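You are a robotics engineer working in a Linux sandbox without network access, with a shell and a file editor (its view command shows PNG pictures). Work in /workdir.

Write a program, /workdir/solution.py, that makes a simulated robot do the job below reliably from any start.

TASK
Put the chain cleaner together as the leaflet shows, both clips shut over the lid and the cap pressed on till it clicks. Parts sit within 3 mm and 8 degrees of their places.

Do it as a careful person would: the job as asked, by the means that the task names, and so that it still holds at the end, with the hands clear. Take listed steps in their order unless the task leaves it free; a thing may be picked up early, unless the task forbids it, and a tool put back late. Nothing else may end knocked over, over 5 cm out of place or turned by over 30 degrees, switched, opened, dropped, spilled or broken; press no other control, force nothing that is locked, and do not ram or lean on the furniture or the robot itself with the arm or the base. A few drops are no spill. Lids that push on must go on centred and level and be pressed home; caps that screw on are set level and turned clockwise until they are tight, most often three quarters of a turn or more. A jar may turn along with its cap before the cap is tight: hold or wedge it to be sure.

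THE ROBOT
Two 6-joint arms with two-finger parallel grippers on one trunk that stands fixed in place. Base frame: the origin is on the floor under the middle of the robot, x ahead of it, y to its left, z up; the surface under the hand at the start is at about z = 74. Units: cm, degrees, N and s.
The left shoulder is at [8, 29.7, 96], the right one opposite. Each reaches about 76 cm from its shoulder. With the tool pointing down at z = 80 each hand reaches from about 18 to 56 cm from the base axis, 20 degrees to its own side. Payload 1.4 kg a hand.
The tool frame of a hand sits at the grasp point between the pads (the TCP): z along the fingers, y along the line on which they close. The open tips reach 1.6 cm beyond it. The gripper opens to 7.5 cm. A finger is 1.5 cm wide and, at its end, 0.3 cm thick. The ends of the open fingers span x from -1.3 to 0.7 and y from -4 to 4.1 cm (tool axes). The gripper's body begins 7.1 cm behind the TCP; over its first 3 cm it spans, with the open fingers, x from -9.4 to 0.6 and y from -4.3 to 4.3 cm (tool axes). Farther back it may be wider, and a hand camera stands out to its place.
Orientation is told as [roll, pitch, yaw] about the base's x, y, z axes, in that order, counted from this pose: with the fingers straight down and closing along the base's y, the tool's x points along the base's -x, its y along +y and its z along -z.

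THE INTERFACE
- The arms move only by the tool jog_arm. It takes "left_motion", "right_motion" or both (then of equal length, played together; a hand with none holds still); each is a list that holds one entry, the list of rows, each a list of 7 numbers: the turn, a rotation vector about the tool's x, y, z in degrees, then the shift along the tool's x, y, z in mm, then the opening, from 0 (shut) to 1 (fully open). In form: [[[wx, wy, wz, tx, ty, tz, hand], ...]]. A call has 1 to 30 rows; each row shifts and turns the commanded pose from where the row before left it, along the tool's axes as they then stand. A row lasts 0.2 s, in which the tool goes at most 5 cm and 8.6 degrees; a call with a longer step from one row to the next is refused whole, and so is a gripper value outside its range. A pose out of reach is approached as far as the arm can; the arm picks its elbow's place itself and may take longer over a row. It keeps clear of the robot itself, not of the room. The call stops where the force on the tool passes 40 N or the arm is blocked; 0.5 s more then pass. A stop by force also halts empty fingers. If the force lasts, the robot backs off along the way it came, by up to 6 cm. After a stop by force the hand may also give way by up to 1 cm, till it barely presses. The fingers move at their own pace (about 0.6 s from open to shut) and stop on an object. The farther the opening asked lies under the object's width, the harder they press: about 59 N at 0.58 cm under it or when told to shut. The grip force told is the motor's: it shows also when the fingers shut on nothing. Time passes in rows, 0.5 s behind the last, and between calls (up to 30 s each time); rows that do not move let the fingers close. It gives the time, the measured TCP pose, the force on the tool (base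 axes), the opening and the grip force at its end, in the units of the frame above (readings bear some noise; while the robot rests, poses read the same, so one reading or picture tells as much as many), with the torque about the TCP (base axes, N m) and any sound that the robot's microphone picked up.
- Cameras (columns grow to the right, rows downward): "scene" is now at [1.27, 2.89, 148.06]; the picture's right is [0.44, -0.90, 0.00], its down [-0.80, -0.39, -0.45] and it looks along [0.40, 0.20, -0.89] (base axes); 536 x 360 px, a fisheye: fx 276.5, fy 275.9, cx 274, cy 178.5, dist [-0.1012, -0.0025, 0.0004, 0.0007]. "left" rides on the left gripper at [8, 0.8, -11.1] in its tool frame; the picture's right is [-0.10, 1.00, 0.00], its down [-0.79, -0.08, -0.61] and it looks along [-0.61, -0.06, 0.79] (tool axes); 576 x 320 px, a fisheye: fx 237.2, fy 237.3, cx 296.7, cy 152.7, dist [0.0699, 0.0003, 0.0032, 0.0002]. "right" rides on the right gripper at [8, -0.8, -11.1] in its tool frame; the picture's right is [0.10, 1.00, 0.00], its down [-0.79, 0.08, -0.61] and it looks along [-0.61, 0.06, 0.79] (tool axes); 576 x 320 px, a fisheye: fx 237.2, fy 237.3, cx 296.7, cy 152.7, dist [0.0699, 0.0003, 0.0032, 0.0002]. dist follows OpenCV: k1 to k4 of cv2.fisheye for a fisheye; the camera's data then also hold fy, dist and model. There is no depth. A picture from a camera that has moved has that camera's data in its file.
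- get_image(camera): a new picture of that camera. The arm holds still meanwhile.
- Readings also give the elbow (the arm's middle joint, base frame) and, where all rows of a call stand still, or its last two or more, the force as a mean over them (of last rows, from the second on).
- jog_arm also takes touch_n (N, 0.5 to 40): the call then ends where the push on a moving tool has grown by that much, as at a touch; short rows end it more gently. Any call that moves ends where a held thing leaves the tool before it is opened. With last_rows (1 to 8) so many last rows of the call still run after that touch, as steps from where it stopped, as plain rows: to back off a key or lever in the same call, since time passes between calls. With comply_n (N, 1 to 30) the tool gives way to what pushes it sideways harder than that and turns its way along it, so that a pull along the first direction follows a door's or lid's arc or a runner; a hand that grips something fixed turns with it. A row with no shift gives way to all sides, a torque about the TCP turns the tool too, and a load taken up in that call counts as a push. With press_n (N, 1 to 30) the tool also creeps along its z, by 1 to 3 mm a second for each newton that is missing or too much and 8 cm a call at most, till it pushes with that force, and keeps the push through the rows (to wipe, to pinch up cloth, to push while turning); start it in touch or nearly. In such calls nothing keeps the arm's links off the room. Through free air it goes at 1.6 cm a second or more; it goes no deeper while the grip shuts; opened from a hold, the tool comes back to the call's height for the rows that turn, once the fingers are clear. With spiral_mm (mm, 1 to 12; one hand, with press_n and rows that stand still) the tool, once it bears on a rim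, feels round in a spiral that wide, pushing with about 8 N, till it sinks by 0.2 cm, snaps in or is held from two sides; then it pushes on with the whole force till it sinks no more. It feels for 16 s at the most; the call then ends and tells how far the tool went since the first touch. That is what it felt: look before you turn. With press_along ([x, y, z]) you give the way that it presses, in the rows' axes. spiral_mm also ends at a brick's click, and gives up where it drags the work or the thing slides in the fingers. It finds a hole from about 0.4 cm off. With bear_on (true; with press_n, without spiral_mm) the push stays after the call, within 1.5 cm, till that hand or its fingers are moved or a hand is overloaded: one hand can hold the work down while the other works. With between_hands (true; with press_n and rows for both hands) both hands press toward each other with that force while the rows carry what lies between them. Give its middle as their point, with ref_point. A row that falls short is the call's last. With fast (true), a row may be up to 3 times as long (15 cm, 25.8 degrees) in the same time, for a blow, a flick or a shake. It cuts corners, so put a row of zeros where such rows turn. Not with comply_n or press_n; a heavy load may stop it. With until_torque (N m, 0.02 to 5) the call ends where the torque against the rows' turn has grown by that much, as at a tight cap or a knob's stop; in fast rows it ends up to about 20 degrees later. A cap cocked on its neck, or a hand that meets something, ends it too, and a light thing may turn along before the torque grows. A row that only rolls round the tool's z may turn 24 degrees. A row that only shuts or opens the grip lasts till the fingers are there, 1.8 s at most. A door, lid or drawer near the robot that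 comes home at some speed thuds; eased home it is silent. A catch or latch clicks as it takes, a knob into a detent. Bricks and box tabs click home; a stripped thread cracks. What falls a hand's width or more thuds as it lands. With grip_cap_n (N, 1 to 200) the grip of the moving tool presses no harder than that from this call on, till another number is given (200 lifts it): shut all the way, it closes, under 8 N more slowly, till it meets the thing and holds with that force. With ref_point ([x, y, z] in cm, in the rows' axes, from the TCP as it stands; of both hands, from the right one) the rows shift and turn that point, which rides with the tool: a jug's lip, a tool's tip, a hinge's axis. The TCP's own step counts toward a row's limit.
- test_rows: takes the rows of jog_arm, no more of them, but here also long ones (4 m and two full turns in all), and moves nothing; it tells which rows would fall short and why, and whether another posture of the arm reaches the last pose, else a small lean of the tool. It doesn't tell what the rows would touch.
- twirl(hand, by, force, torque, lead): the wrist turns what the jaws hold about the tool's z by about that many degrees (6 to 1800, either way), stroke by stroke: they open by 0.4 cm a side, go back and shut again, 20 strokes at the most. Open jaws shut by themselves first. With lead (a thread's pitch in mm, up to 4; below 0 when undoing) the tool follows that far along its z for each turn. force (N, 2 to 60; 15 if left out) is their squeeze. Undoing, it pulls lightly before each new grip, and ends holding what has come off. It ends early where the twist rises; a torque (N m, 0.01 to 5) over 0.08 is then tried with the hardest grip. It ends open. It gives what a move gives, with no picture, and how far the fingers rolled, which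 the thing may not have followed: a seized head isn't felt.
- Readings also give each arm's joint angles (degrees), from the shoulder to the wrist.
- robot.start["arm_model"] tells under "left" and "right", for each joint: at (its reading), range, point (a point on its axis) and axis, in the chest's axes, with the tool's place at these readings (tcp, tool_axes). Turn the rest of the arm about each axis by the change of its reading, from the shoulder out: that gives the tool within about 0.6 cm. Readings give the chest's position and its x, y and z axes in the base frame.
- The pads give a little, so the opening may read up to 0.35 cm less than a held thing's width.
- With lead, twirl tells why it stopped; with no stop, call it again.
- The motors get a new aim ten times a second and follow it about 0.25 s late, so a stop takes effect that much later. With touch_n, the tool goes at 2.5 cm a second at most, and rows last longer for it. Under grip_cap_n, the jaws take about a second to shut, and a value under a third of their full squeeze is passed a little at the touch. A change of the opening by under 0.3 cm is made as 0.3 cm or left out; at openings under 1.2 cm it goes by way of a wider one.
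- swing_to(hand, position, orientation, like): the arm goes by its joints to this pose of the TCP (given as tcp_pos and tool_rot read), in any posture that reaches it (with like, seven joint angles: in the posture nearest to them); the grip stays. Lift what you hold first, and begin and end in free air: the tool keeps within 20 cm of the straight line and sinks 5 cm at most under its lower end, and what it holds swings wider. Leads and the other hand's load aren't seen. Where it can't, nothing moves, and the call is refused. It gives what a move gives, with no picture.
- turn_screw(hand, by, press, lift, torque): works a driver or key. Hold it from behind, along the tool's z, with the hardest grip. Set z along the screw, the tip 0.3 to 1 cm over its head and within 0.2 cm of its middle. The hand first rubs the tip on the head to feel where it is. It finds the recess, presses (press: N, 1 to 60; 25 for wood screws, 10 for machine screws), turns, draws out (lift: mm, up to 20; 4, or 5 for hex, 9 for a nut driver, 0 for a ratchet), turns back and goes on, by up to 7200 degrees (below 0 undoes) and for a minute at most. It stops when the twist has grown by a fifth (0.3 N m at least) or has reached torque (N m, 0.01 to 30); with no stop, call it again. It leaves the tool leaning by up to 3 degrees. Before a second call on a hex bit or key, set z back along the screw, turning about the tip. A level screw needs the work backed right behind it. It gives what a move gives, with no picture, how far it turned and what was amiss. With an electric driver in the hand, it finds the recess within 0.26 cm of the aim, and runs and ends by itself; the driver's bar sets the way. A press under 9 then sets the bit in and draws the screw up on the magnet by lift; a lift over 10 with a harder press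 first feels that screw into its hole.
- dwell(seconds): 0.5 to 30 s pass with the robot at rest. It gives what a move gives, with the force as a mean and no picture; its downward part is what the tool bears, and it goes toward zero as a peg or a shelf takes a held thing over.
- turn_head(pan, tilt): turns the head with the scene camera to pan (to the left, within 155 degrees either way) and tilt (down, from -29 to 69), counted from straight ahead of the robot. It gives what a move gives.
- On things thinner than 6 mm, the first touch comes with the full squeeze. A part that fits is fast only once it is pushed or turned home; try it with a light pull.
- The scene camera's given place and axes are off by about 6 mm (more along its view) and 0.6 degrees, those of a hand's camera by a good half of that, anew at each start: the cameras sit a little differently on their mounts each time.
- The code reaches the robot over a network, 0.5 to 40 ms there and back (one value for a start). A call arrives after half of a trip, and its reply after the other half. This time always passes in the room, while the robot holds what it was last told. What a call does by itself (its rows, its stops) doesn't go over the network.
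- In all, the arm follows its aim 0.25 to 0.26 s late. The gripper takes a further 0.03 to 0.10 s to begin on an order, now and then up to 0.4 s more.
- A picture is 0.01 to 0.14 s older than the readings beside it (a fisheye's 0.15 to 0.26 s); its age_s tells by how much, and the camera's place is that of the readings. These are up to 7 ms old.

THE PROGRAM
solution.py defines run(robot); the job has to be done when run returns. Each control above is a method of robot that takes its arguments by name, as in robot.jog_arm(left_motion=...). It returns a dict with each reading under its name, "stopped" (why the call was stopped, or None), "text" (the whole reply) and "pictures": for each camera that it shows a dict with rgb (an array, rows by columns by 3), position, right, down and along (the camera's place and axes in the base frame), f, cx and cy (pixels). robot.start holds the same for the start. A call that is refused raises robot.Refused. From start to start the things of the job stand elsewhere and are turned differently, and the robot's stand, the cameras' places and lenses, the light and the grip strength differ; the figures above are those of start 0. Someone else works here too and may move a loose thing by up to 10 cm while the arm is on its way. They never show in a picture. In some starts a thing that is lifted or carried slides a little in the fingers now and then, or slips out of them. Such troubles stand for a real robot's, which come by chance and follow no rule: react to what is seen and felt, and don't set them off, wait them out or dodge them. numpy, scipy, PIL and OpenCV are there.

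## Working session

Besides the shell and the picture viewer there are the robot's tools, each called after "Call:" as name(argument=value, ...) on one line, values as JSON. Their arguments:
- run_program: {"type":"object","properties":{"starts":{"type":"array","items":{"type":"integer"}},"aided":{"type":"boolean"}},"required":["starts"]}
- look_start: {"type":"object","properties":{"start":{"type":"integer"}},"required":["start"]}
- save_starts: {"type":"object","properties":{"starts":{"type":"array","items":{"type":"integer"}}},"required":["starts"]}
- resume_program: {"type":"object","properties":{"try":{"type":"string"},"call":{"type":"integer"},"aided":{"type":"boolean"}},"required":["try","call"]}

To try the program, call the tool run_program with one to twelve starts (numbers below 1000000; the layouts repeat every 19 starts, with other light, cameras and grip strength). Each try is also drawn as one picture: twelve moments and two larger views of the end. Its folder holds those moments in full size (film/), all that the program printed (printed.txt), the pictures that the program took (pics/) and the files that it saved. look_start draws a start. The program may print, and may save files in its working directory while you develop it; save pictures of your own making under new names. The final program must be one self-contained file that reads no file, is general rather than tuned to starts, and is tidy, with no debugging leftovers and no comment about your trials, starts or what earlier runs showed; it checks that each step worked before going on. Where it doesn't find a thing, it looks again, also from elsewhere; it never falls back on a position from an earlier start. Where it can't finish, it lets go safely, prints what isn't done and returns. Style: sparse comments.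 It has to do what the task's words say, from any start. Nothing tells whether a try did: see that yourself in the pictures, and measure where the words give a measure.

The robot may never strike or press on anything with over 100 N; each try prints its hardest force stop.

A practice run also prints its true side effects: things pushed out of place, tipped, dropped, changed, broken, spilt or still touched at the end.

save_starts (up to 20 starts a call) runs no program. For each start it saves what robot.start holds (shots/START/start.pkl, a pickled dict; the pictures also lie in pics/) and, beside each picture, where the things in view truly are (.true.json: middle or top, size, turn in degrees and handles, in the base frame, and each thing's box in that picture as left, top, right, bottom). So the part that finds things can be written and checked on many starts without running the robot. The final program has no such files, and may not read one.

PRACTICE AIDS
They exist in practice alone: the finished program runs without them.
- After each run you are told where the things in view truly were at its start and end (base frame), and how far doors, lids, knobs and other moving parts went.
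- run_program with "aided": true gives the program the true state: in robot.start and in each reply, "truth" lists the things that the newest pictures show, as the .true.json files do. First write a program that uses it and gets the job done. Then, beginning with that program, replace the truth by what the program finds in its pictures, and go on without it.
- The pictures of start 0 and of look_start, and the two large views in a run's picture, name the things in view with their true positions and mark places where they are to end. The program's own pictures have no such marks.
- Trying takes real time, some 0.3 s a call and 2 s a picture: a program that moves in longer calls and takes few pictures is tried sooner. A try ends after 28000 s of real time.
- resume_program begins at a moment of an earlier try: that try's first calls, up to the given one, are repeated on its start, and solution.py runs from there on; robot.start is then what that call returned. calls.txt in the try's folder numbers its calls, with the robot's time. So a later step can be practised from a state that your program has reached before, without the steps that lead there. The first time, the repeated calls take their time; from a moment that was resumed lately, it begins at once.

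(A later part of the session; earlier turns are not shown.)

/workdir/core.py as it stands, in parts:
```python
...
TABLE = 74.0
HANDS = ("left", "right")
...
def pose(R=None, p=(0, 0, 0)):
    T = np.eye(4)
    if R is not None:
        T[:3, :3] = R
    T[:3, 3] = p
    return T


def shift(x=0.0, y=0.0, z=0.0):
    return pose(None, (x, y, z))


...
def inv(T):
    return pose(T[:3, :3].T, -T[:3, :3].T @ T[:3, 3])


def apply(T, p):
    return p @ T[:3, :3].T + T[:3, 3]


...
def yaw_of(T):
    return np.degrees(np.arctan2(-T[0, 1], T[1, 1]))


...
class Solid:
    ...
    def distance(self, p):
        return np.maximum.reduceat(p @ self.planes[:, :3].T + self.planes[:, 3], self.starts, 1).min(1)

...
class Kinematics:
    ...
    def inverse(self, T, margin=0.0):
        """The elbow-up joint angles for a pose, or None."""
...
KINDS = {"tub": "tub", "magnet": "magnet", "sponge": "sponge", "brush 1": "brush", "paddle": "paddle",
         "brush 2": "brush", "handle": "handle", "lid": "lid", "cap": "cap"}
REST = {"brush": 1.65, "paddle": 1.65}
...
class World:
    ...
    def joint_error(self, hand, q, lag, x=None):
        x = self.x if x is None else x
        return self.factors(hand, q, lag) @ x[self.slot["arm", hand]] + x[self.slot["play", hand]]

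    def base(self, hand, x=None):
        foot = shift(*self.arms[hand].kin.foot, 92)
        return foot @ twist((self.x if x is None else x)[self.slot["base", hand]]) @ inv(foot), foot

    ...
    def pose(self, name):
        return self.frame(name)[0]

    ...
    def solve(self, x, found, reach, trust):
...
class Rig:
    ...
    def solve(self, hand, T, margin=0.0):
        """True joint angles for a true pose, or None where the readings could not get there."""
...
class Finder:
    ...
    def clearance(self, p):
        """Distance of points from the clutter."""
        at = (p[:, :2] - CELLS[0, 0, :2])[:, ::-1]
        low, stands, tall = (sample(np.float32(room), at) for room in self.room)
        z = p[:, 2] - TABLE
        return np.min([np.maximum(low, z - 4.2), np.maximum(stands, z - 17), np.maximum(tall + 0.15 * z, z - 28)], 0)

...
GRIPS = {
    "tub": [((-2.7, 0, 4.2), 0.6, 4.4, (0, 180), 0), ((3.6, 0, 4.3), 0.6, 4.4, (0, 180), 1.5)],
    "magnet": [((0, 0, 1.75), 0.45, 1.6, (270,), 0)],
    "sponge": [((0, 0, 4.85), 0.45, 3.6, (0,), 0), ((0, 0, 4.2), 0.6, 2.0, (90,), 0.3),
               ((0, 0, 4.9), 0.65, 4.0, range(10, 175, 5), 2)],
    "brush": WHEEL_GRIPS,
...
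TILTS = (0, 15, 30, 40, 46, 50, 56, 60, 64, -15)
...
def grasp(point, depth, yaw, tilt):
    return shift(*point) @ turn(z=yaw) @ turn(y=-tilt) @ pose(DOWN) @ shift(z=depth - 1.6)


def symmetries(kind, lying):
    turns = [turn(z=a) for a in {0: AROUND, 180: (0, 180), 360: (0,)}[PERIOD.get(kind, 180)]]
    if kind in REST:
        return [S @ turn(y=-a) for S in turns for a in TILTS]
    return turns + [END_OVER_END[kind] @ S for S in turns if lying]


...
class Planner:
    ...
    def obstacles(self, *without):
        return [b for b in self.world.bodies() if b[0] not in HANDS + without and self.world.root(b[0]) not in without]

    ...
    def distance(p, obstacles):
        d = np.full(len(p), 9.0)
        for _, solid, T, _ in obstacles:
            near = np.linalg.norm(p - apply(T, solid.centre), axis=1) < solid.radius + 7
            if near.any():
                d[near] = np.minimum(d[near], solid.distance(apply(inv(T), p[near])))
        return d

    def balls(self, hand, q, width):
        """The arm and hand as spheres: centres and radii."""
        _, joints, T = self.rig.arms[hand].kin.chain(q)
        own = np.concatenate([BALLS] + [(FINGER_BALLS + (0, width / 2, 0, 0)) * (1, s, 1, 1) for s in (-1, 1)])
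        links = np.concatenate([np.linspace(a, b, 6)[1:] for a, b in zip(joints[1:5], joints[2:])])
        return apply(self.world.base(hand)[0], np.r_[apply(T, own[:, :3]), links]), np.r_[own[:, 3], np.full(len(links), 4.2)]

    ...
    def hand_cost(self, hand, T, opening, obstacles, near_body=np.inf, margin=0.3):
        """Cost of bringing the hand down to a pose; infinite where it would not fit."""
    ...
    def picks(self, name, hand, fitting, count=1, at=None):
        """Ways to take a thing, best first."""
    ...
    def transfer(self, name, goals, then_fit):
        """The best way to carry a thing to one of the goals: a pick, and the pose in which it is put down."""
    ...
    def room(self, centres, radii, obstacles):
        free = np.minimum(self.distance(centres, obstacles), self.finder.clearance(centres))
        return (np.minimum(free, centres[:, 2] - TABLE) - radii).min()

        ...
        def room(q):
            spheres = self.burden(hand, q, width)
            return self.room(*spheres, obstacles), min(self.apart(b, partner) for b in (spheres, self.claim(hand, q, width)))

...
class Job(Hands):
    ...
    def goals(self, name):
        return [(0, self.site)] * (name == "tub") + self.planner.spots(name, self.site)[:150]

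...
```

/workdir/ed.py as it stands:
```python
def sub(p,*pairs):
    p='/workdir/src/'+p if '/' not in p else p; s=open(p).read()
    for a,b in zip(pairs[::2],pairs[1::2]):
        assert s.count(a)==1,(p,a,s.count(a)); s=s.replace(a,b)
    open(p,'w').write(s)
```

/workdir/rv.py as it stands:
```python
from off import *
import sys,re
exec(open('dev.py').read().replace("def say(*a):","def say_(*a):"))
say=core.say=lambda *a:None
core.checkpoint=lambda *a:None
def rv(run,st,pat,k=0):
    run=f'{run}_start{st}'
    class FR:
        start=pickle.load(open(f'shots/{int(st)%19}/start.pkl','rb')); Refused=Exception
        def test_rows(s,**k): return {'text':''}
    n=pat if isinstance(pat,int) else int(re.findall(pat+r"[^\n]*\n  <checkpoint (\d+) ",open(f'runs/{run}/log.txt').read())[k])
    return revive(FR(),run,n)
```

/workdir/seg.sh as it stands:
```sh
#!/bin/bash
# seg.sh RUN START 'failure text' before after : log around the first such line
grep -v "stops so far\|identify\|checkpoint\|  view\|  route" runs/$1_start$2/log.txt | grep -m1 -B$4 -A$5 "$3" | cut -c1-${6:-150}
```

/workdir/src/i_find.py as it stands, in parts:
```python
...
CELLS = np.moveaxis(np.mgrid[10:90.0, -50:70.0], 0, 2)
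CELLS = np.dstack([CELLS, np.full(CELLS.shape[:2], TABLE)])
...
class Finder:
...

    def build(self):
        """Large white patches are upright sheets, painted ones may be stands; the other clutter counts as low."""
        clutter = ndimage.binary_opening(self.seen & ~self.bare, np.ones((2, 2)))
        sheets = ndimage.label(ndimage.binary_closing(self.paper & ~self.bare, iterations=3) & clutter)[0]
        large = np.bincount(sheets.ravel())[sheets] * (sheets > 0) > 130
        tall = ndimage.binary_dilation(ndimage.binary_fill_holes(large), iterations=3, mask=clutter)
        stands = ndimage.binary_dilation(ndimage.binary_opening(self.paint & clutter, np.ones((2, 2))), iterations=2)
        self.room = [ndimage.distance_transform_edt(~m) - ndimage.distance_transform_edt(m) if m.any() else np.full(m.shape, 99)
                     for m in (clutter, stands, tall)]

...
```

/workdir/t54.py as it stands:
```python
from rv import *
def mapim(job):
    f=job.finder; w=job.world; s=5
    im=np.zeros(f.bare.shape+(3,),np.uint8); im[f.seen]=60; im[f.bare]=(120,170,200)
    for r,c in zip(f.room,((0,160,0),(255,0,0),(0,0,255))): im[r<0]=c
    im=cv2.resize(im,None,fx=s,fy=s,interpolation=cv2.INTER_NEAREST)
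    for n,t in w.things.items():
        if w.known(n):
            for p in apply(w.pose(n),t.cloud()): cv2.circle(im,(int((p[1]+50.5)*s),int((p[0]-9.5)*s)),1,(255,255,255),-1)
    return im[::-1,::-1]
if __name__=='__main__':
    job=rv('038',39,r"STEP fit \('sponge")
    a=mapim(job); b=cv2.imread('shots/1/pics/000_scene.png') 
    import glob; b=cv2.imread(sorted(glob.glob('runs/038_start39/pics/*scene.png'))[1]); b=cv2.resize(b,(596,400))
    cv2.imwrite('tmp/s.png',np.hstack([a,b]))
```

```bash
cd /workdir && export OMP_NUM_THREADS=1 OPENBLAS_NUM_THREADS=1; cat > t74.py <<'E'
from rv import *
np.set_printoptions(precision=1,suppress=True,linewidth=200)
def why(job,name,show=14):
  w=job.world; P=job.planner; at=w.pose(name); print(at[:3,3],yaw_of(at)); kind=KINDS[name]; obstacles=P.obstacles(name)
  for hand in HANDS:
    kin=job.rig.arms[hand].kin; print(hand,np.linalg.norm(at[:2,3]-kin.foot),w.x[w.slot['arm',hand]][:9],[round(p.cost,1) for p in P.picks(name,hand,False,8)]); n=0
    for i,(point,depth,width,yaws,cost) in enumerate(GRIPS[kind]):
      for S in [np.eye(4)] if kind in REST and i else symmetries(kind,False):
        for yaw in yaws:
          for tilt in TILTS+(68,72):
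            T=at@S@grasp(point,depth,yaw,tilt); q=kin.inverse(inv(w.base(hand)[0])@T,-4)
            if q is None or abs(T[2,1])>.2: continue
            c,r=P.balls(hand,q,width+1.7); n+=1
            tips=np.concatenate([apply(T@shift(y=s*(width+1.7)/2),cl) for s,cl in zip((1,-1),P.fingers)])
            if n<show: print(i,yaw,tilt,q[:4],(q-w.joint_error(hand,q,np.zeros(6)))[:4],'cam %.1f fine %.1f coarse %.1f clutter %.1f'%((c[0,2]-TABLE-r[0]),P.distance(tips,obstacles).min(),(P.distance(c,obstacles)-r)[:4].min(),(job.finder.clearance(c)-r).min()),job.rig.solve(hand,shift(z=4)@T) is not None,round(P.hand_cost(hand,T,width+1.7,obstacles),1))
if __name__=='__main__':
  job=rv('043',85,r"STEP fit \('lid",0); why(job,'lid')
  print(job.planner.transfer('lid',job.goals('lid'),True)[0])
E
python3 t74.py
```

```text
Traceback (most recent call last):
  File "/workdir/t74.py", line 17, in <module>
    job=rv('043',85,r"STEP fit \('lid",0); why(job,'lid')
                                           ~~~^^^^^^^^^^^
  File "/workdir/t74.py", line 4, in why
    w=job.world; P=job.planner; at=w.pose(name); print(at[:3,3],yaw_of(at)); kind=KINDS[name]; obstacles=P.obstacles(name)
                                   ~~~~~~^^^^^^
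  File "/workdir/core.py", line 547, in pose
    return self.frame(name)[0]
           ~~~~~~~~~~^^^^^^
  File "/workdir/core.py", line 531, in frame
    raise Moved(f"the {name} is not where it was")
core.Moved: the lid is not where it was
```

```bash
cd /workdir && export OMP_NUM_THREADS=1 OPENBLAS_NUM_THREADS=1; sed -i "s/; why(job,'lid')/; job.world.put('lid',None,job.things['lid'].on_table(68,-3.5,87),np.zeros(6)); why(job,'lid')/" t74.py; python3 t74.py
```

```text
[68.  -3.5 74. ] 87.0
left 70.46282778884198 [ 0.8 -0.4 -0.3  0.9  0.2  1.4  0.1  0.   0.5] []
1 30 64 [20.8 89.3 21.8 12.2] [19.9 88.9 21.9 10.6] cam -0.8 fine 9.0 coarse 3.8 clutter -3.3 False inf
1 30 68 [20.3 84.5 35.2 -1. ] [19.4 84.1 35.4 -2.7] cam -1.8 fine 9.0 coarse 3.8 clutter -3.0 True inf
1 30 72 [ 19.8  83.2  41.7 -11.1] [ 18.9  82.9  41.9 -12.8] cam -2.9 fine 9.0 coarse 3.8 clutter -2.9 True inf
1 45 56 [24.5 84.  27.5 14.8] [23.6 83.7 27.7 13.1] cam 1.4 fine 9.0 coarse 3.8 clutter -3.6 False inf
1 45 60 [24.1 78.9 41.2  2.1] [23.3 78.5 41.4  0.4] cam 0.3 fine 9.0 coarse 3.8 clutter -3.6 True inf
1 45 64 [23.8 76.7 49.2 -7.8] [22.9 76.3 49.4 -9.5] cam -0.8 fine 9.0 coarse 3.8 clutter -3.5 True inf
1 45 68 [ 23.5  75.8  54.8 -16.7] [ 22.6  75.5  55.  -18.4] cam -1.8 fine 9.0 coarse 3.8 clutter -3.5 True inf
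1 45 72 [ 23.2  75.8  58.8 -25. ] [ 22.3  75.5  59.  -26.7] cam -2.9 fine 9.0 coarse 3.8 clutter -3.4 True inf
1 60 56 [27.5 78.2 39.9  6. ] [26.7 77.9 40.1  4.3] cam 1.4 fine 9.0 coarse 3.8 clutter -4.0 True inf
1 60 60 [27.4 75.1 49.5 -4.5] [26.6 74.8 49.6 -6.2] cam 0.3 fine 9.0 coarse 3.8 clutter -4.1 True inf
1 60 64 [ 27.4  73.6  56.2 -13.7] [ 26.5  73.3  56.4 -15.4] cam -0.8 fine 9.0 coarse 3.8 clutter -4.1 True inf
1 60 68 [ 27.3  73.1  61.1 -22.1] [ 26.4  72.8  61.3 -23.9] cam -1.8 fine 9.0 coarse 3.8 clutter -4.1 True inf
1 60 72 [ 27.2  73.3  64.8 -30. ] [ 26.4  73.   65.  -31.8] cam -2.9 fine 9.0 coarse 3.8 clutter -4.1 True inf
right 67.41669007004127 [-0.8 -0.9  0.9  1.7 -0.5 -0.6  0.   0.1  0.2] []
1 75 56 [31.1 86.  20.9 29.5] [32.1 86.7 19.3 27.3] cam 1.4 fine 9.0 coarse 3.8 clutter -4.5 False inf
1 75 60 [31.8 79.6 37.  15.9] [32.8 80.3 35.4 13.7] cam 0.3 fine 9.0 coarse 3.8 clutter -4.6 True inf
1 75 64 [32.5 77.2 45.2  5.8] [33.5 77.9 43.6  3.6] cam -0.8 fine 9.0 coarse 3.8 clutter -4.7 True inf
1 75 68 [33.1 76.2 51.  -3.6] [34.1 76.9 49.4 -5.8] cam -1.8 fine 9.0 coarse 3.8 clutter -4.8 True inf
1 75 72 [ 33.7  76.1  55.1 -12.8] [ 34.7  76.8  53.6 -15. ] cam -2.9 fine 9.0 coarse 3.8 clutter -4.9 True inf
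1 90 50 [27.9 77.1 36.7 21. ] [28.9 77.8 35.1 18.8] cam 3.0 fine 9.0 coarse 3.8 clutter -4.0 True inf
1 90 56 [28.7 71.7 52.   5.2] [29.7 72.4 50.4  3. ] cam 1.4 fine 9.0 coarse 3.8 clutter -4.3 True inf
1 90 60 [29.2 70.  58.7 -3.9] [30.2 70.7 57.2 -6.1] cam 0.3 fine 9.0 coarse 3.8 clutter -4.4 True inf
1 90 64 [ 29.7  69.2  64.  -12.5] [ 30.7  69.9  62.4 -14.8] cam -0.8 fine 9.0 coarse 3.8 clutter -4.5 True inf
1 90 68 [ 30.1  69.2  68.  -20.8] [ 31.1  69.9  66.5 -23.1] cam -1.8 fine 9.0 coarse 3.8 clutter -4.6 True inf
1 90 72 [ 30.5  69.8  71.1 -28.9] [ 31.5  70.5  69.6 -31.2] cam -2.9 fine 9.0 coarse 3.8 clutter -4.6 True inf
1 105 46 [25.  76.5 36.4 22.3] [26.  77.2 34.8 20.1] cam 4.1 fine 9.0 coarse 3.8 clutter -3.6 True inf
1 105 50 [25.3 71.5 49.  10.7] [26.3 72.2 47.5  8.4] cam 3.0 fine 9.0 coarse 3.8 clutter -3.8 True inf
inf
```

```bash
cd /workdir && export OMP_NUM_THREADS=1 OPENBLAS_NUM_THREADS=1; cat > t75.py <<'E'
from t54 import *
import glob
run,st=sys.argv[1],int(sys.argv[2]); job=rv(run,st,sys.argv[3])
a=mapim(job).copy(); b=cv2.imread(sorted(glob.glob(f'runs/{run}_start{st}/pics/*scene.png'))[3]); b=cv2.resize(b,(596,400))
cv2.imwrite('tmp/s.png',np.hstack([a,b]))
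E
python3 t75.py 043 85 "STEP fit \('handle"
```

```text
(no output)
```

View /workdir/tmp/s.png

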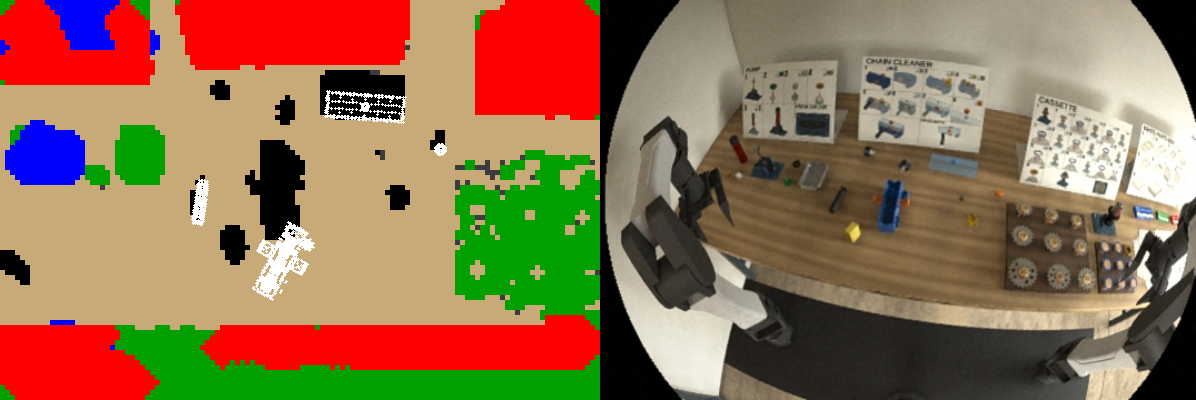

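```bash
cd /workdir && export OMP_NUM_THREADS=1 OPENBLAS_NUM_THREADS=1; python3 - <<'E'
from ed import sub
sub('src/i_find.py','''    def build(self):
''','''    def past_front_edge(self):
        """The cells on the table or behind it. Before it the head camera sees the floor."""
        cells = np.argwhere(ndimage.binary_opening(self.bare))
        if len(cells) < 100:
            return np.ones_like(self.bare)
        outline = cv2.convexHull(np.int32(np.r_[cells, cells + 9 * (cells + CELLS[0, 0, :2] - self.eye[:2])][:, ::-1]))
        return cv2.fillConvexPoly(np.zeros(self.bare.shape, np.uint8), outline, 1) > 0

    def build(self):
''','''        sheets = ndimage.label(ndimage.binary_closing(self.paper & ~self.bare, iterations=3) & clutter)[0]
''','''        standing = clutter & self.past_front_edge()
        sheets = ndimage.label(ndimage.binary_closing(self.paper & ~self.bare, iterations=3) & standing)[0]
''','self.paint & clutter,','self.paint & standing,')
E
./build.sh; cat > t76.py <<'E'
from t54 import *
ims=[]
for run,st in [('043',s) for s in range(79,91)]+[('042',s) for s in (64,71,72,74,75,77)]:
    job=rv(run,st,r"STEP fit \('sponge"); old=job.finder.room[2]<0; job.finder.build(); a=mapim(job).copy()
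    gone=cv2.resize(np.uint8(old&(job.finder.room[2]>0)),None,fx=5,fy=5,interpolation=0)[::-1,::-1]>0; a[gone]=(255,0,255)
    a=cv2.resize(a,(240,160),interpolation=cv2.INTER_AREA); cv2.putText(a,str(st),(2,150),0,.5,(0,0,0),2); ims.append(a)
cv2.imwrite('tmp/s.png',np.vstack([np.hstack(ims[i:i+6]) for i in range(0,18,6)]))
E
python3 t76.py
```

```text
(no output)
```

View /workdir/tmp/s.png

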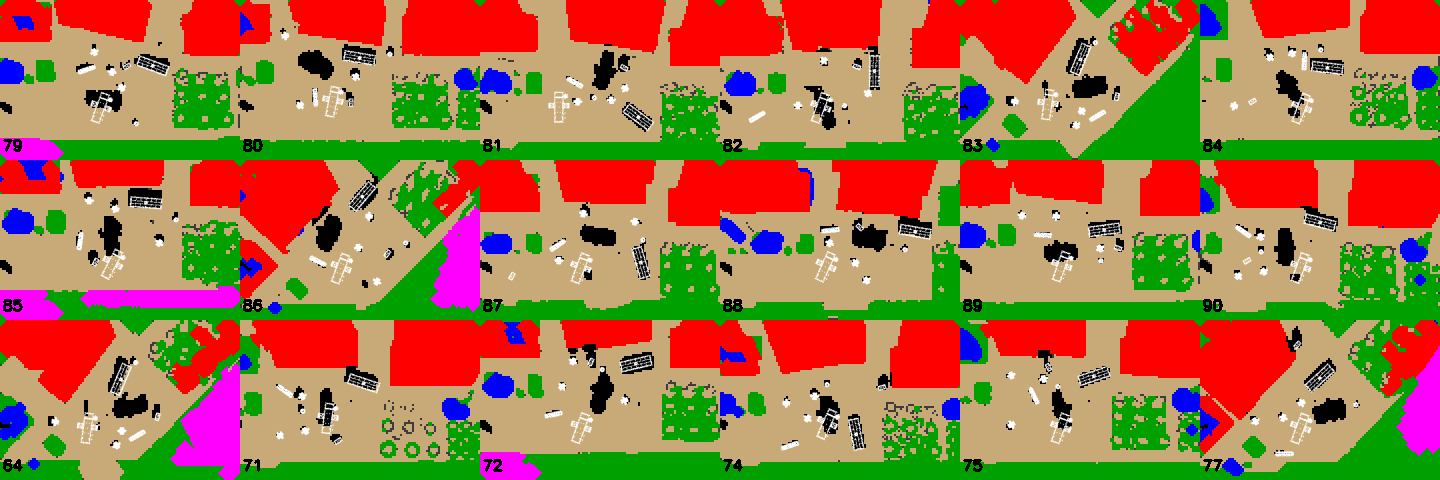

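```bash
cd /workdir && export OMP_NUM_THREADS=1 OPENBLAS_NUM_THREADS=1; sed -i 's/; why(job,.lid.)/; job.finder.build(); why(job,"lid",0)/' t74.py; python3 t74.py; ./seg.sh 043 90 'paddle does not sit' 34 62 125
```

```text
[68.  -3.5 74. ] 87.0
left 70.46282778884198 [ 0.8 -0.4 -0.3  0.9  0.2  1.4  0.1  0.   0.5] [np.float64(3.3), np.float64(3.4), np.float64(4.5), np.float64(4.6), np.float64(4.7), np.float64(5.0)]
right 67.41669007004127 [-0.8 -0.9  0.9  1.7 -0.5 -0.6  0.   0.1  0.2] [np.float64(2.7), np.float64(2.8), np.float64(2.8), np.float64(2.8), np.float64(2.9), np.float64(3.1), np.float64(3.1), np.float64(3.2)]
5.062917359776325
    SEATED brush 1 [-0.   0.6  0.5] 0.9 0.9
STEP fit ('paddle',) 0
      [269] l paddle 0.73 handle 0.93 cap 0.93 err [-13.4   9.6   0.5] 0.5
      [271] l paddle 0.68 handle 0.95 cap 0.92 err [-13.5  10.1   0.5] 0.5
      [273] l paddle 0.59 handle 0.83 cap 0.92 err [-13.7  10.    0.5] 0.6
    took paddle width 1.94 20.2
      [281] l paddle 0.70 err [-14.    9.8   0.3] 0.8
      [283] l paddle 0.75 err [-13.   10.3   1. ] 0.8
      [285] l paddle 0.63 tub 0.58 rel.err [-0.  -0.9  0.5] -0.6 true [ 2.2 -1.4 38. ] y1 t0
      [294] l paddle 0.62 tub 0.61 rel.err [ 0.  -0.9  0.5] -0.6 true [ 2.2 -1.4 38. ] y1 t0
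      [295] r paddle 0.84 tub 0.83 rel.err [ 0.3 -0.9  0.1] -0.5 true [ 2.2 -1.4 38. ] y1 t0
      [297] l paddle 0.52 tub 0.51 rel.err [ 0.2 -0.1  0.3] -0.1 true [-0.  -1.2 13. ] y0 t0
      [298] r paddle 0.71 tub 0.82 rel.err [ 0.2 -0.1  0.3] -0.1 true [-0.  -1.2 13. ] y0 t0
      [303] l paddle 0.56 tub 0.54 rel.err [-0.3 -0.3 -0.1] -0.2 true [ 0.6  0.1 12. ] y0 t1
      [304] r paddle 0.68 tub 0.80 rel.err [-0.2 -0.3 -0.1] -0.2 true [ 0.6  0.1 12. ] y0 t1
    HOP paddle 0 0 [0. 0. 0.] [-0.7 -0.1 -0.3] -6.3
      [306] l paddle 0.43 tub 0.50 rel.err [-0.3 -1.   0.3] -0.2 true [-0.7  0.7  3. ] y0 t1
      [307] r paddle 0.70 tub 0.81 rel.err [-0.1 -1.   0.1] -0.3 true [-0.7  0.7  3. ] y0 t1
    IN? -6.6
    DOWN 0 0.31 0.44 [1.0, -0.5, 0.3]
      [309] l paddle 0.42 tub 0.52 rel.err [-0.4 -0.7  0. ] -0.3 true [-0.4 -0.2 -0. ] y0 t1
      MOVED paddle 0.17 0.55
      [310] r paddle 0.53 tub 0.85 rel.err [-0.3 -0.7  0.9] -0.3 true [-0.4 -0.2 -0. ] y0 t1
    DOWN 1 0.09 0.14 [-0.2, 0.1, 0.1]
      MOVED paddle 0.49 0.55
      [313] l paddle 0.80 tub 0.51 rel.err [-1.1 -0.3  1.3] 2.7 true [-0.4 -0.2 -0. ] y0 t0
      [314] r paddle 0.49 tub 0.84 rel.err [-1.3 -0.3  1.8] 2.7 true [-0.4 -0.2 -0. ] y0 t0
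    SEATED paddle [-1.4 -0.2  1.7] 6.1 3.8
      [318] l paddle 0.68 tub 0.57 rel.err [-1.3 -0.2  1.7] 3.0 true [-0.4 -0.2 -0. ] y0 t0
      [319] r paddle 0.49 tub 0.84 rel.err [-1.3 -0.2  1.7] 3.0 true [-0.4 -0.2 -0. ] y0 t0
    PRESS 6 [-4.1, 0.1, 8.2] [ 0.6  0.4 -0.1] 
      [326] l paddle 0.88 tub 0.58 rel.err [-1.2 -0.1  1.9] 3.8 true [-0.4 -0.2 -0. ] y0 t0
      [327] r paddle 0.55 tub 0.83 rel.err [-1.1 -0.1  1.6] 3.7 true [-0.4 -0.2 -0. ] y0 t0
    SEATED paddle [-1.3 -0.   1.6] 7.4 4.0
  FAILED the paddle does not sit right
STEP fit ('paddle',) 1
      [347] l paddle 0.87 tub 0.61 rel.err [-1.   0.1  1.8] 3.0 true [-0.4 -0.2 -0. ] y0 t0
      [348] r
    SEATED paddle [-1.2  0.2  1.8] 7.0 3.9
      MOVED paddle 0.5 0.55
      [350] l paddle 0.72 tub 0.53 rel.err [-3.5  0.9  2.1] 6.3 true [-0.4 -0.2 -0. ] y0 t0
      MOVED paddle 0.3 0.55
      [352] l paddle 0.54 tub 0.62 rel.err [-2.7 -1.1  4. ] 6.3 true [-0.4 -0.2 -0. ] y0 t0
      MOVED paddle 0.37 0.55
      [354] l paddle 0.52 tub 0.78 rel.err [-1.1 -2.1  3.8] 6.5 true [-0.4 -0.2 -0. ] y0 t0
    took paddle width 2.0 19.4
      [362] l paddle 0.48 err [-11.8   8.9   4.1] 3.9
      [364] l paddle 0.42 err [-12.4   8.6   3.8] 1.7
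      MOVED paddle 0.43 0.9
      [366] l paddle 0.56 tub 0.61 rel.err [-3.8  1.8  6.9] 1.3 true [ 5.4 -2.2 34. ] y-5 t12
      [375] l paddle 0.51 tub 0.59 rel.err [-3.7  1.9  6.8] 0.2 true [ 5.4 -2.2 34. ] y-4 t12
      [376] r paddle 0.41 tub 0.80 rel.err [-2.5  1.7  4.5] 0.2 true [ 5.4 -2.2 34. ] y-4 t12
      [378] l paddle 0.55 tub 0.51 rel.err [-2.9  1.4  4.6] 0.0 true [ 2.2 -2.1 11. ] y0 t9
      [379] r paddle 0.30 tub 0.82 rel.err [-2.7  1.3  4.3] -0.0 true [ 2.2 -2.1 11. ] y0 t9
      [388] l paddle 0.52 tub 0.48 rel.err [-2.5 -0.4  5.1] -0.3 true [ 0.5 -0.6  7. ] y0 t8
      MOVED tub 0.39 0.55
      [389] r paddle 0.19 tub 0.81 rel.err [-4.7 -0.3  5.1] 0.4 true [ 0.5 -0.6  7. ] y0 t8
    WIDE [2.7 0.9 0.1 0.2 0.1 0.2]
    HOP paddle 1 7 [0.1 0.  0. ] [-1.4 -1.  -0.4] 0.0
      [408] l paddle 0.58 tub 0.53 rel.err [-2.   0.1  4.6] -0.9 true [ 0.5 -1.9  8. ] y2 t9
      MOVED tub 0.52 0.55
      [409] r paddle 0.27 tub 0.87 rel.err [-5.5 -0.3  4.7] -0.2 true [ 0.5 -1.9  8. ] y2 t9
    HOP paddle 2 7 [-0.   0.1  0. ] [-1.7  0.1  0.1] 0.0
    HOP paddle 3 7 [0.2 0.1 0. ] [ 3.8  0.  -0.5] 3.9
      [430] l paddle 0.53 tub 0.55 rel.err [-2.5  0.9  3.8] -0.5 true [ 4.6 -2.7 10. ] y1 t11
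      MOVED tub 0.33 0.55
      [431] r paddle 0.17 tub 0.78 rel.err [-6.9  0.   3.9] 0.6 true [ 4.6 -2.7 10. ] y1 t11
    WIDE [4.3 6.3 0.5 0.5 0.3 0.2]
    WIDE [4.6 4.6 0.7 0.5 0.3 0.2]
      [448] l paddle 0.53 tub 0.59 rel.err [-2.   1.   3.9] -0.4 true [ 4.6 -2.7 10. ] y0 t11
      [449] r paddle 0.25 tub 0.79 rel.err [-2.   1.   3.9] -0.4 true [ 4.6 -2.7 10. ] y0 t11
    WIDE [0.7 5.5 0.5 0.4 0.3 0.3]
    WIDE [0.5 5.6 0.5 0.3 0.3 0.3]
      [467] l paddle 0.53 tub 0.62 rel.err [-2.8  0.8  4.4] -0.4 true [ 4.6 -2.7 10. ] y1 t9
      [468] r paddle 0.29 tub 0.80 rel.err [-2.5  0.8  3.7] -0.4 true [ 4.6 -2.7 10. ] y1 t9
      [470] l paddle 0.55 tub 0.64 rel.err [-2.6  0.7  3.9] -0.8 true [ 4.6 -2.7 10. ] y1 t8
      [471] r paddle 0.36 tub 0.80 rel.err [-2.5  0.7  3.6] -0.8 true [ 4.6 -2.7 10. ] y1 t8
      [480] l paddle 0.54 tub 0.65 rel.err [-2.5  0.7  3.6] -0.8 true [ 4.6 -2.7 10. ] y1 t7
      [481] r paddle 0.32 tub 0.80 rel.err [-2.4  0.7  3.5] -0.8 true [ 4.6 -2.7 10. ] y1 t7
    HOP paddle 8 7 [0.1 0.  0. ] [ 1.2 -0.6 -1.2] 3.4
    HOP paddle 9 3 [0.1 0.1 0. ] [ 2.1 -0.1 -1.2] 3.3
      [497] l paddle 0.50 tub 0.56 rel.err [-4.8  1.   3.5] -0.1 true [ 7.6 -2.7 10. ] y0 t8
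      [498] r paddle 0.28 tub 0.78 rel.err [-4.5  1.   3. ] -0.1 true [ 7.6 -2.7 10. ] y0 t8
    HOP paddle 10 4 [0.  0.2 0. ] [ 1.8  0.2 -0.9] 2.6
    HOP paddle 11 7 [-0.1  0.2  0. ] [ 2.6  0.6 -0.6] 3.5
      [515] l paddle 0.67 tub 0.57 rel.err [-4.9 -0.3  2.8] 0.4 true [ 8.9 -1.  14. ] y0 t8
      MOVED paddle 0.13 0.55
      [516] r paddle 0.77 tub 0.77 rel.err [-0.4 -0.2 -0.1] 0.4 true [ 8.9 -1.  14. ] y0 t8
    HOP paddle 12 4 [-0.1  0.2  0. ] [-0.5  0.3 -1. ] -3.5
      MOVED paddle 0.33 0.9
      [522] l paddle 0.53 tub 0.63 rel.err [-1.3  0.7  2.6] -1.0 true [ 0.4 -1.4  6. ] y0 t6
      [523] r paddle 0.74 tub 0.74 rel.err [-0.1  0.6  0.3] -1.0 true [ 0.4 -1.4  6. ] y0 t6
    IN? -3.5
    DOWN 0 0.62 1.11 [2.8, -0.9, 3.1]
      [525] l paddle 0.43 tub 0.70 rel.err [-0.2  0.5  0.3] -0.1 true [ 0.4 -1.4  6. ] y0 t13
      [526] r paddle 0.58 tub 0.74 rel.err [-0.4  0.5  0.5] -0.1 true [ 0.4 -1.4  6. ] y0 t13
    DOWN 1 0.64 1.08 [-2.2, 1.8, 4.4]
```

```bash
cd /workdir && ./seg.sh 043 86 'brush 1 jams' 32 3 125; echo; ./seg.sh 043 80 'brush 1 has moved' 5 22 125
```

```text
      [249] l brush 1 0.46 tub 0.54 rel.err [-0.2 -0.1  0.8] 0.1 true [ 4.3 -0.7 41. ] y0 t1
      [258] l brush 1 0.47 tub 0.52 rel.err [-0.2 -0.1  0.7] 0.1 true [ 4.3 -0.7 41. ] y0 t1
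      [259] r brush 1 0.82 tub 0.80 rel.err [ 0.1 -0.   0.3] 0.1 true [ 4.3 -0.7 41. ] y0 t1
      [261] l brush 1 0.41 tub 0.56 rel.err [-0.4 -0.   0.5] -0.2 true [ 1.3  1.4 12. ] y0 t1
      [262] r brush 1 0.88 tub 0.81 rel.err [-0.3 -0.   0.4] -0.1 true [ 1.3  1.4 12. ] y0 t1
      [265] l brush 1 0.42 tub 0.57 rel.err [-0.1 -0.8  0.5] -0.2 true [ 1.3  1.4 12. ] y0 t1
      [266] r brush 1 0.86 tub 0.81 rel.err [-0.  -0.8  0.5] -0.2 true [ 1.3  1.4 12. ] y0 t1
    HOP brush 1 0 1 [0. 0. 0.] [-0.9  0.5  0.2] -4.5
      [269] l brush 1 0.40 tub 0.55 rel.err [-0.3 -0.2  0.2] 0.2 true [-0.5  0.7  5. ] y0 t2
      [270] r brush 1 0.88 tub 0.80 rel.err [-0.2 -0.2  0.2] 0.2 true [-0.5  0.7  5. ] y0 t2
    IN? -4.5
    DOWN 0 0.52 0.61 [-0.8, 0.4, 1.6]
      [272] l brush 1 0.38 tub 0.61 rel.err [-0.3 -0.2  0.5] 0.2 true [-0.5  0.7  5. ] y0 t1
      [273] r brush 1 0.91 tub 0.81 rel.err [-0.2 -0.2  0.3] 0.2 true [-0.5  0.7  5. ] y0 t1
    DOWN 1 0.53 0.63 [-0.7, 0.2, 2.8]
      [275] l brush 1 0.39 tub 0.65 rel.err [-0.2 -0.2  0.2] 0.2 true [-0.5  0.7  5. ] y0 t1
      [276] r brush 1 0.89 tub 0.81 rel.err [-0.2 -0.2  0.2] 0.2 true [-0.5  0.7  5. ] y0 t1
    DOWN 2 0.52 0.62 [0.5, -0.7, 3.9]
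      [278] l brush 1 0.38 tub 0.62 rel.err [-0.2 -0.2  0.3] 0.2 true [-0.5  0.7  5. ] y0 t1
      [279] r brush 1 0.89 tub 0.82 rel.err [-0.1 -0.2  0.2] 0.2 true [-0.5  0.7  5. ] y0 t1
    DOWN 3 0.52 0.62 [-0.1, -1.0, 4.5]
      [281] l brush 1 0.39 tub 0.64 rel.err [-0.1 -0.1  0.2] 0.3 true [-0.5  0.7  5. ] y0 t1
      [282] r brush 1 0.89 tub 0.80 rel.err [-0.1 -0.1  0.2] 0.2 true [-0.5  0.7  5. ] y0 t1
    DOWN 4 0.52 0.61 [0.2, -0.3, 4.8]
      [284] l brush 1 0.40 tub 0.61 rel.err [-0.  -0.   0.1] 0.3 true [-0.5  0.7  5. ] y0 t1
      [285] r brush 1 0.86 tub 0.80 rel.err [-0.  -0.1  0.2] 0.2 true [-0.5  0.7  5. ] y0 t1
    DOWN 5 0.53 0.6 [2.9, -1.7, 5.0]
      [287] l brush 1 0.38 tub 0.59 rel.err [-0.1 -0.   0.3] 0.4 true [-0.5  0.7  5. ] y0 t1
      [288] r brush 1 0.86 tub 0.81 rel.err [-0.  -0.   0.2] 0.4 true [-0.5  0.7  5. ] y0 t1
    DOWN 6 0.52 0.6 [1.2, -1.5, 4.8]
      [290] l brush 1 0.38 tub 0.63 rel.err [ 0.4 -1.3 -0.4] 0.3 true [-0.9  1.6  5. ] y0 t2
      [291] r brush 1 0.89 tub 0.80 rel.err [ 0.4 -1.2 -0.4] 0.4 true [-0.9  1.6  5. ] y0 t2
  FAILED the brush 1 jams
      [303] l brush 1 0.69 err [ 7.9 -0.4 -0.2] -0.1
    set down 0.03 0.0
      [308] l brush 1 0.86 paddle 0.83 brush 2 0.90 err [ 9.3 -1.1  0.5] 0.3

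      [254] l sponge 0.84 tub 0.68 rel.err [-0.8 -0.2 -0.2] 0.1 true [0.7 1.  0.5] y-1 t0
      [255] r sponge 0.89 tub 0.78 rel.err [-0.5  0.  -0.9] 0.3 true [0.7 1.  0.5] y-1 t0
    SEATED sponge [ 0.3  1.4 -0.5] 0.8 1.5
STEP fit ('brush 1',) 0
      [267] l brush 1 0.00 tub 0.58 handle 0.92 err [-80.8 -53.2  -0.5] 54.9
  FAILED the brush 1 has moved
STEP fit ('brush 1',) 1
      [272] l brush 1 0.80 err [-3.8 -1.3 -0.5] -0.0
      [274] l brush 1 0.77 err [-3.9 -1.2 -0.5] 0.1
      [276] l brush 1 0.56 err [-3.8 -1.4 -0.5] 0.2
    took brush 1 width 0.0 17.6
  FAILED the brush 1 is not in the fingers
STEP fit ('brush 1',) 2
      [286] l brush 1 0.00 err [ 7.2 42.6 -0.5] 0.2
  FAILED the brush 1 has moved
STEP fit ('brush 1',) 3
      [294] l brush 1 0.83 handle 0.88 err [-4.2 -1.4 -0.5] 0.3
      [296] l brush 1 0.66 handle 0.86 err [-4.2 -1.6 -0.5] 0.3
      [298] l brush 1 0.50 handle 0.77 err [-4.1 -1.4 -0.5] 0.3
    took brush 1 width 1.94 19.9
      [301] l brush 1 0.59 err [-4.4 -1.2 -0.4] 0.1
      [303] l brush 1 0.60 err [-4.5 -2.2 -0.3] 0.0
      [305] l brush 1 0.51 tub 0.84 rel.err [-0.6  0.3 -0.2] -0.3 true [ 0.8  0.8 40. ] y0 t17
      [310] l brush 1 0.53 tub 0.77 rel.err [-0.6  0.3 -0.4] -0.3 true [ 0.8  0.8 40. ] y0 t17
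      [311] r brush 1 0.77 tub 0.78 rel.err [-0.8  0.3 -0. ] -0.3 true [ 0.8  0.8 40. ] y0 t17
      [313] l brush 1 0.38 tub 0.87 rel.err [-1.   0.1 -0.8] 0.1 true [-0.1  0.6 14. ] y0 t17
      [314] r brush 1 0.78 tub 0.79 rel.err [-1.   0.1 -0.8] 0.1 true [-0.1  0.6 14. ] y0 t17
      [317] l brush 1 0.39 tub 0.88 rel.err [-0.4 -0.5 -0. ] -0.6 true [ 1.8  1.  13. ] y0 t16
```

```bash
cd /workdir && ls && wc -l src/*.py && cat build.sh && cat ed.py && cat fl.sh && cat seg.sh
```

```text
__pycache__
build.sh
core.py
crop.py
crops.py
dev.py
e1.py
ed.py
exp.py
exp_h.py
exp_lid.py
exp_r.py
exp_self.py
exp_sp.py
exp_sw.py
exp_t.py
fl.sh
geo.py
hops.py
lay.pkl
lg.sh
lib0.py
lib1.py
mont.py
off.py
pics
plotlay.py
raw.py
relerr.py
rep.py
res.sh
runs
rv.py
seg.sh
shots
show.py
shp.py
solution.py
src
src_027
src_031
src_035
src_037
src_039
src_041
start0
t1.py
t10.py
t11.py
t12.py
t13.py
t14.py
t15.py
t16.py
t17.py
t18.py
t19.py
t2.py
t20.py
t21.py
t22.py
t23.py
t24.py
t25.py
t26.py
t27.py
t28.py
t3.py
t30.py
t31.py
t32.py
t33.py
t34.py
t35.py
t36.py
t37.py
t38.py
t39.py
t4.py
t40.py
t41.py
t42.py
t42b.py
t43.py
t44.py
t45.py
t46.py
t47.py
t5.py
t50.py
t51.py
t52.py
t53.py
t54.py
t55.py
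t56.py
t57.py
t58.py
t59.py
t6.py
t60.py
t61.py
t62.py
t63.py
t64.py
t65.py
t66.py
t67.py
t68.py
t69.py
t7.py
t70.py
t71.py
t72.py
t73.py
t74.py
t75.py
t76.py
t8.py
t9.py
tmp
tubm.py
   100 src/a_base.py
    77 src/b_shapes.py
    63 src/c_models.py
   131 src/d_picture.py
    74 src/e_kin.py
   359 src/g_world.py
   178 src/h_rig.py
   180 src/i_find.py
   341 src/j_plan.py
   270 src/k_hands.py
   526 src/m_job.py
    11 src/z_run.py
  2310 total
#!/bin/bash
cd /workdir; cat src/[a-y]_*.py > core.py
if [ "$1" = final ]; then cat core.py src/z_run.py | grep -v '#D$' > solution.py; else cat core.py dev.py ${1:-exp.py} > solution.py; fi
python3 -m py_compile solution.py
def sub(p,*pairs):
    p='/workdir/src/'+p if '/' not in p else p; s=open(p).read()
    for a,b in zip(pairs[::2],pairs[1::2]):
        assert s.count(a)==1,(p,a,s.count(a)); s=s.replace(a,b)
    open(p,'w').write(s)
#!/bin/bash
# fl.sh RUN : failures and outcome of each start
for d in $(ls -d runs/$1_start* | sort -t t -k3 -n); do echo -n "${d##*start}: "; grep -v "stops so far" $d/log.txt | awk '/^STEP/ {step=$2 $3 $4} /FAILED/ {sub(/ *FAILED /,""); if ($0==last) c++; else {if (c) printf "(x%d) ", c+1; c=0; printf "; %s", $0; last=$0}} /^ALL DONE|^NOT DONE|Error|^cpu/ {if (c) printf "(x%d)", c+1; c=0; printf " | %s", substr($0,1,60)}' | sed 's/the //g'; echo; done
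#!/bin/bash
# seg.sh RUN START 'failure text' before after : log around the first such line
grep -v "stops so far\|identify\|checkpoint\|  view\|  route" runs/$1_start$2/log.txt | grep -m1 -B$4 -A$5 "$3" | cut -c1-${6:-150}
```

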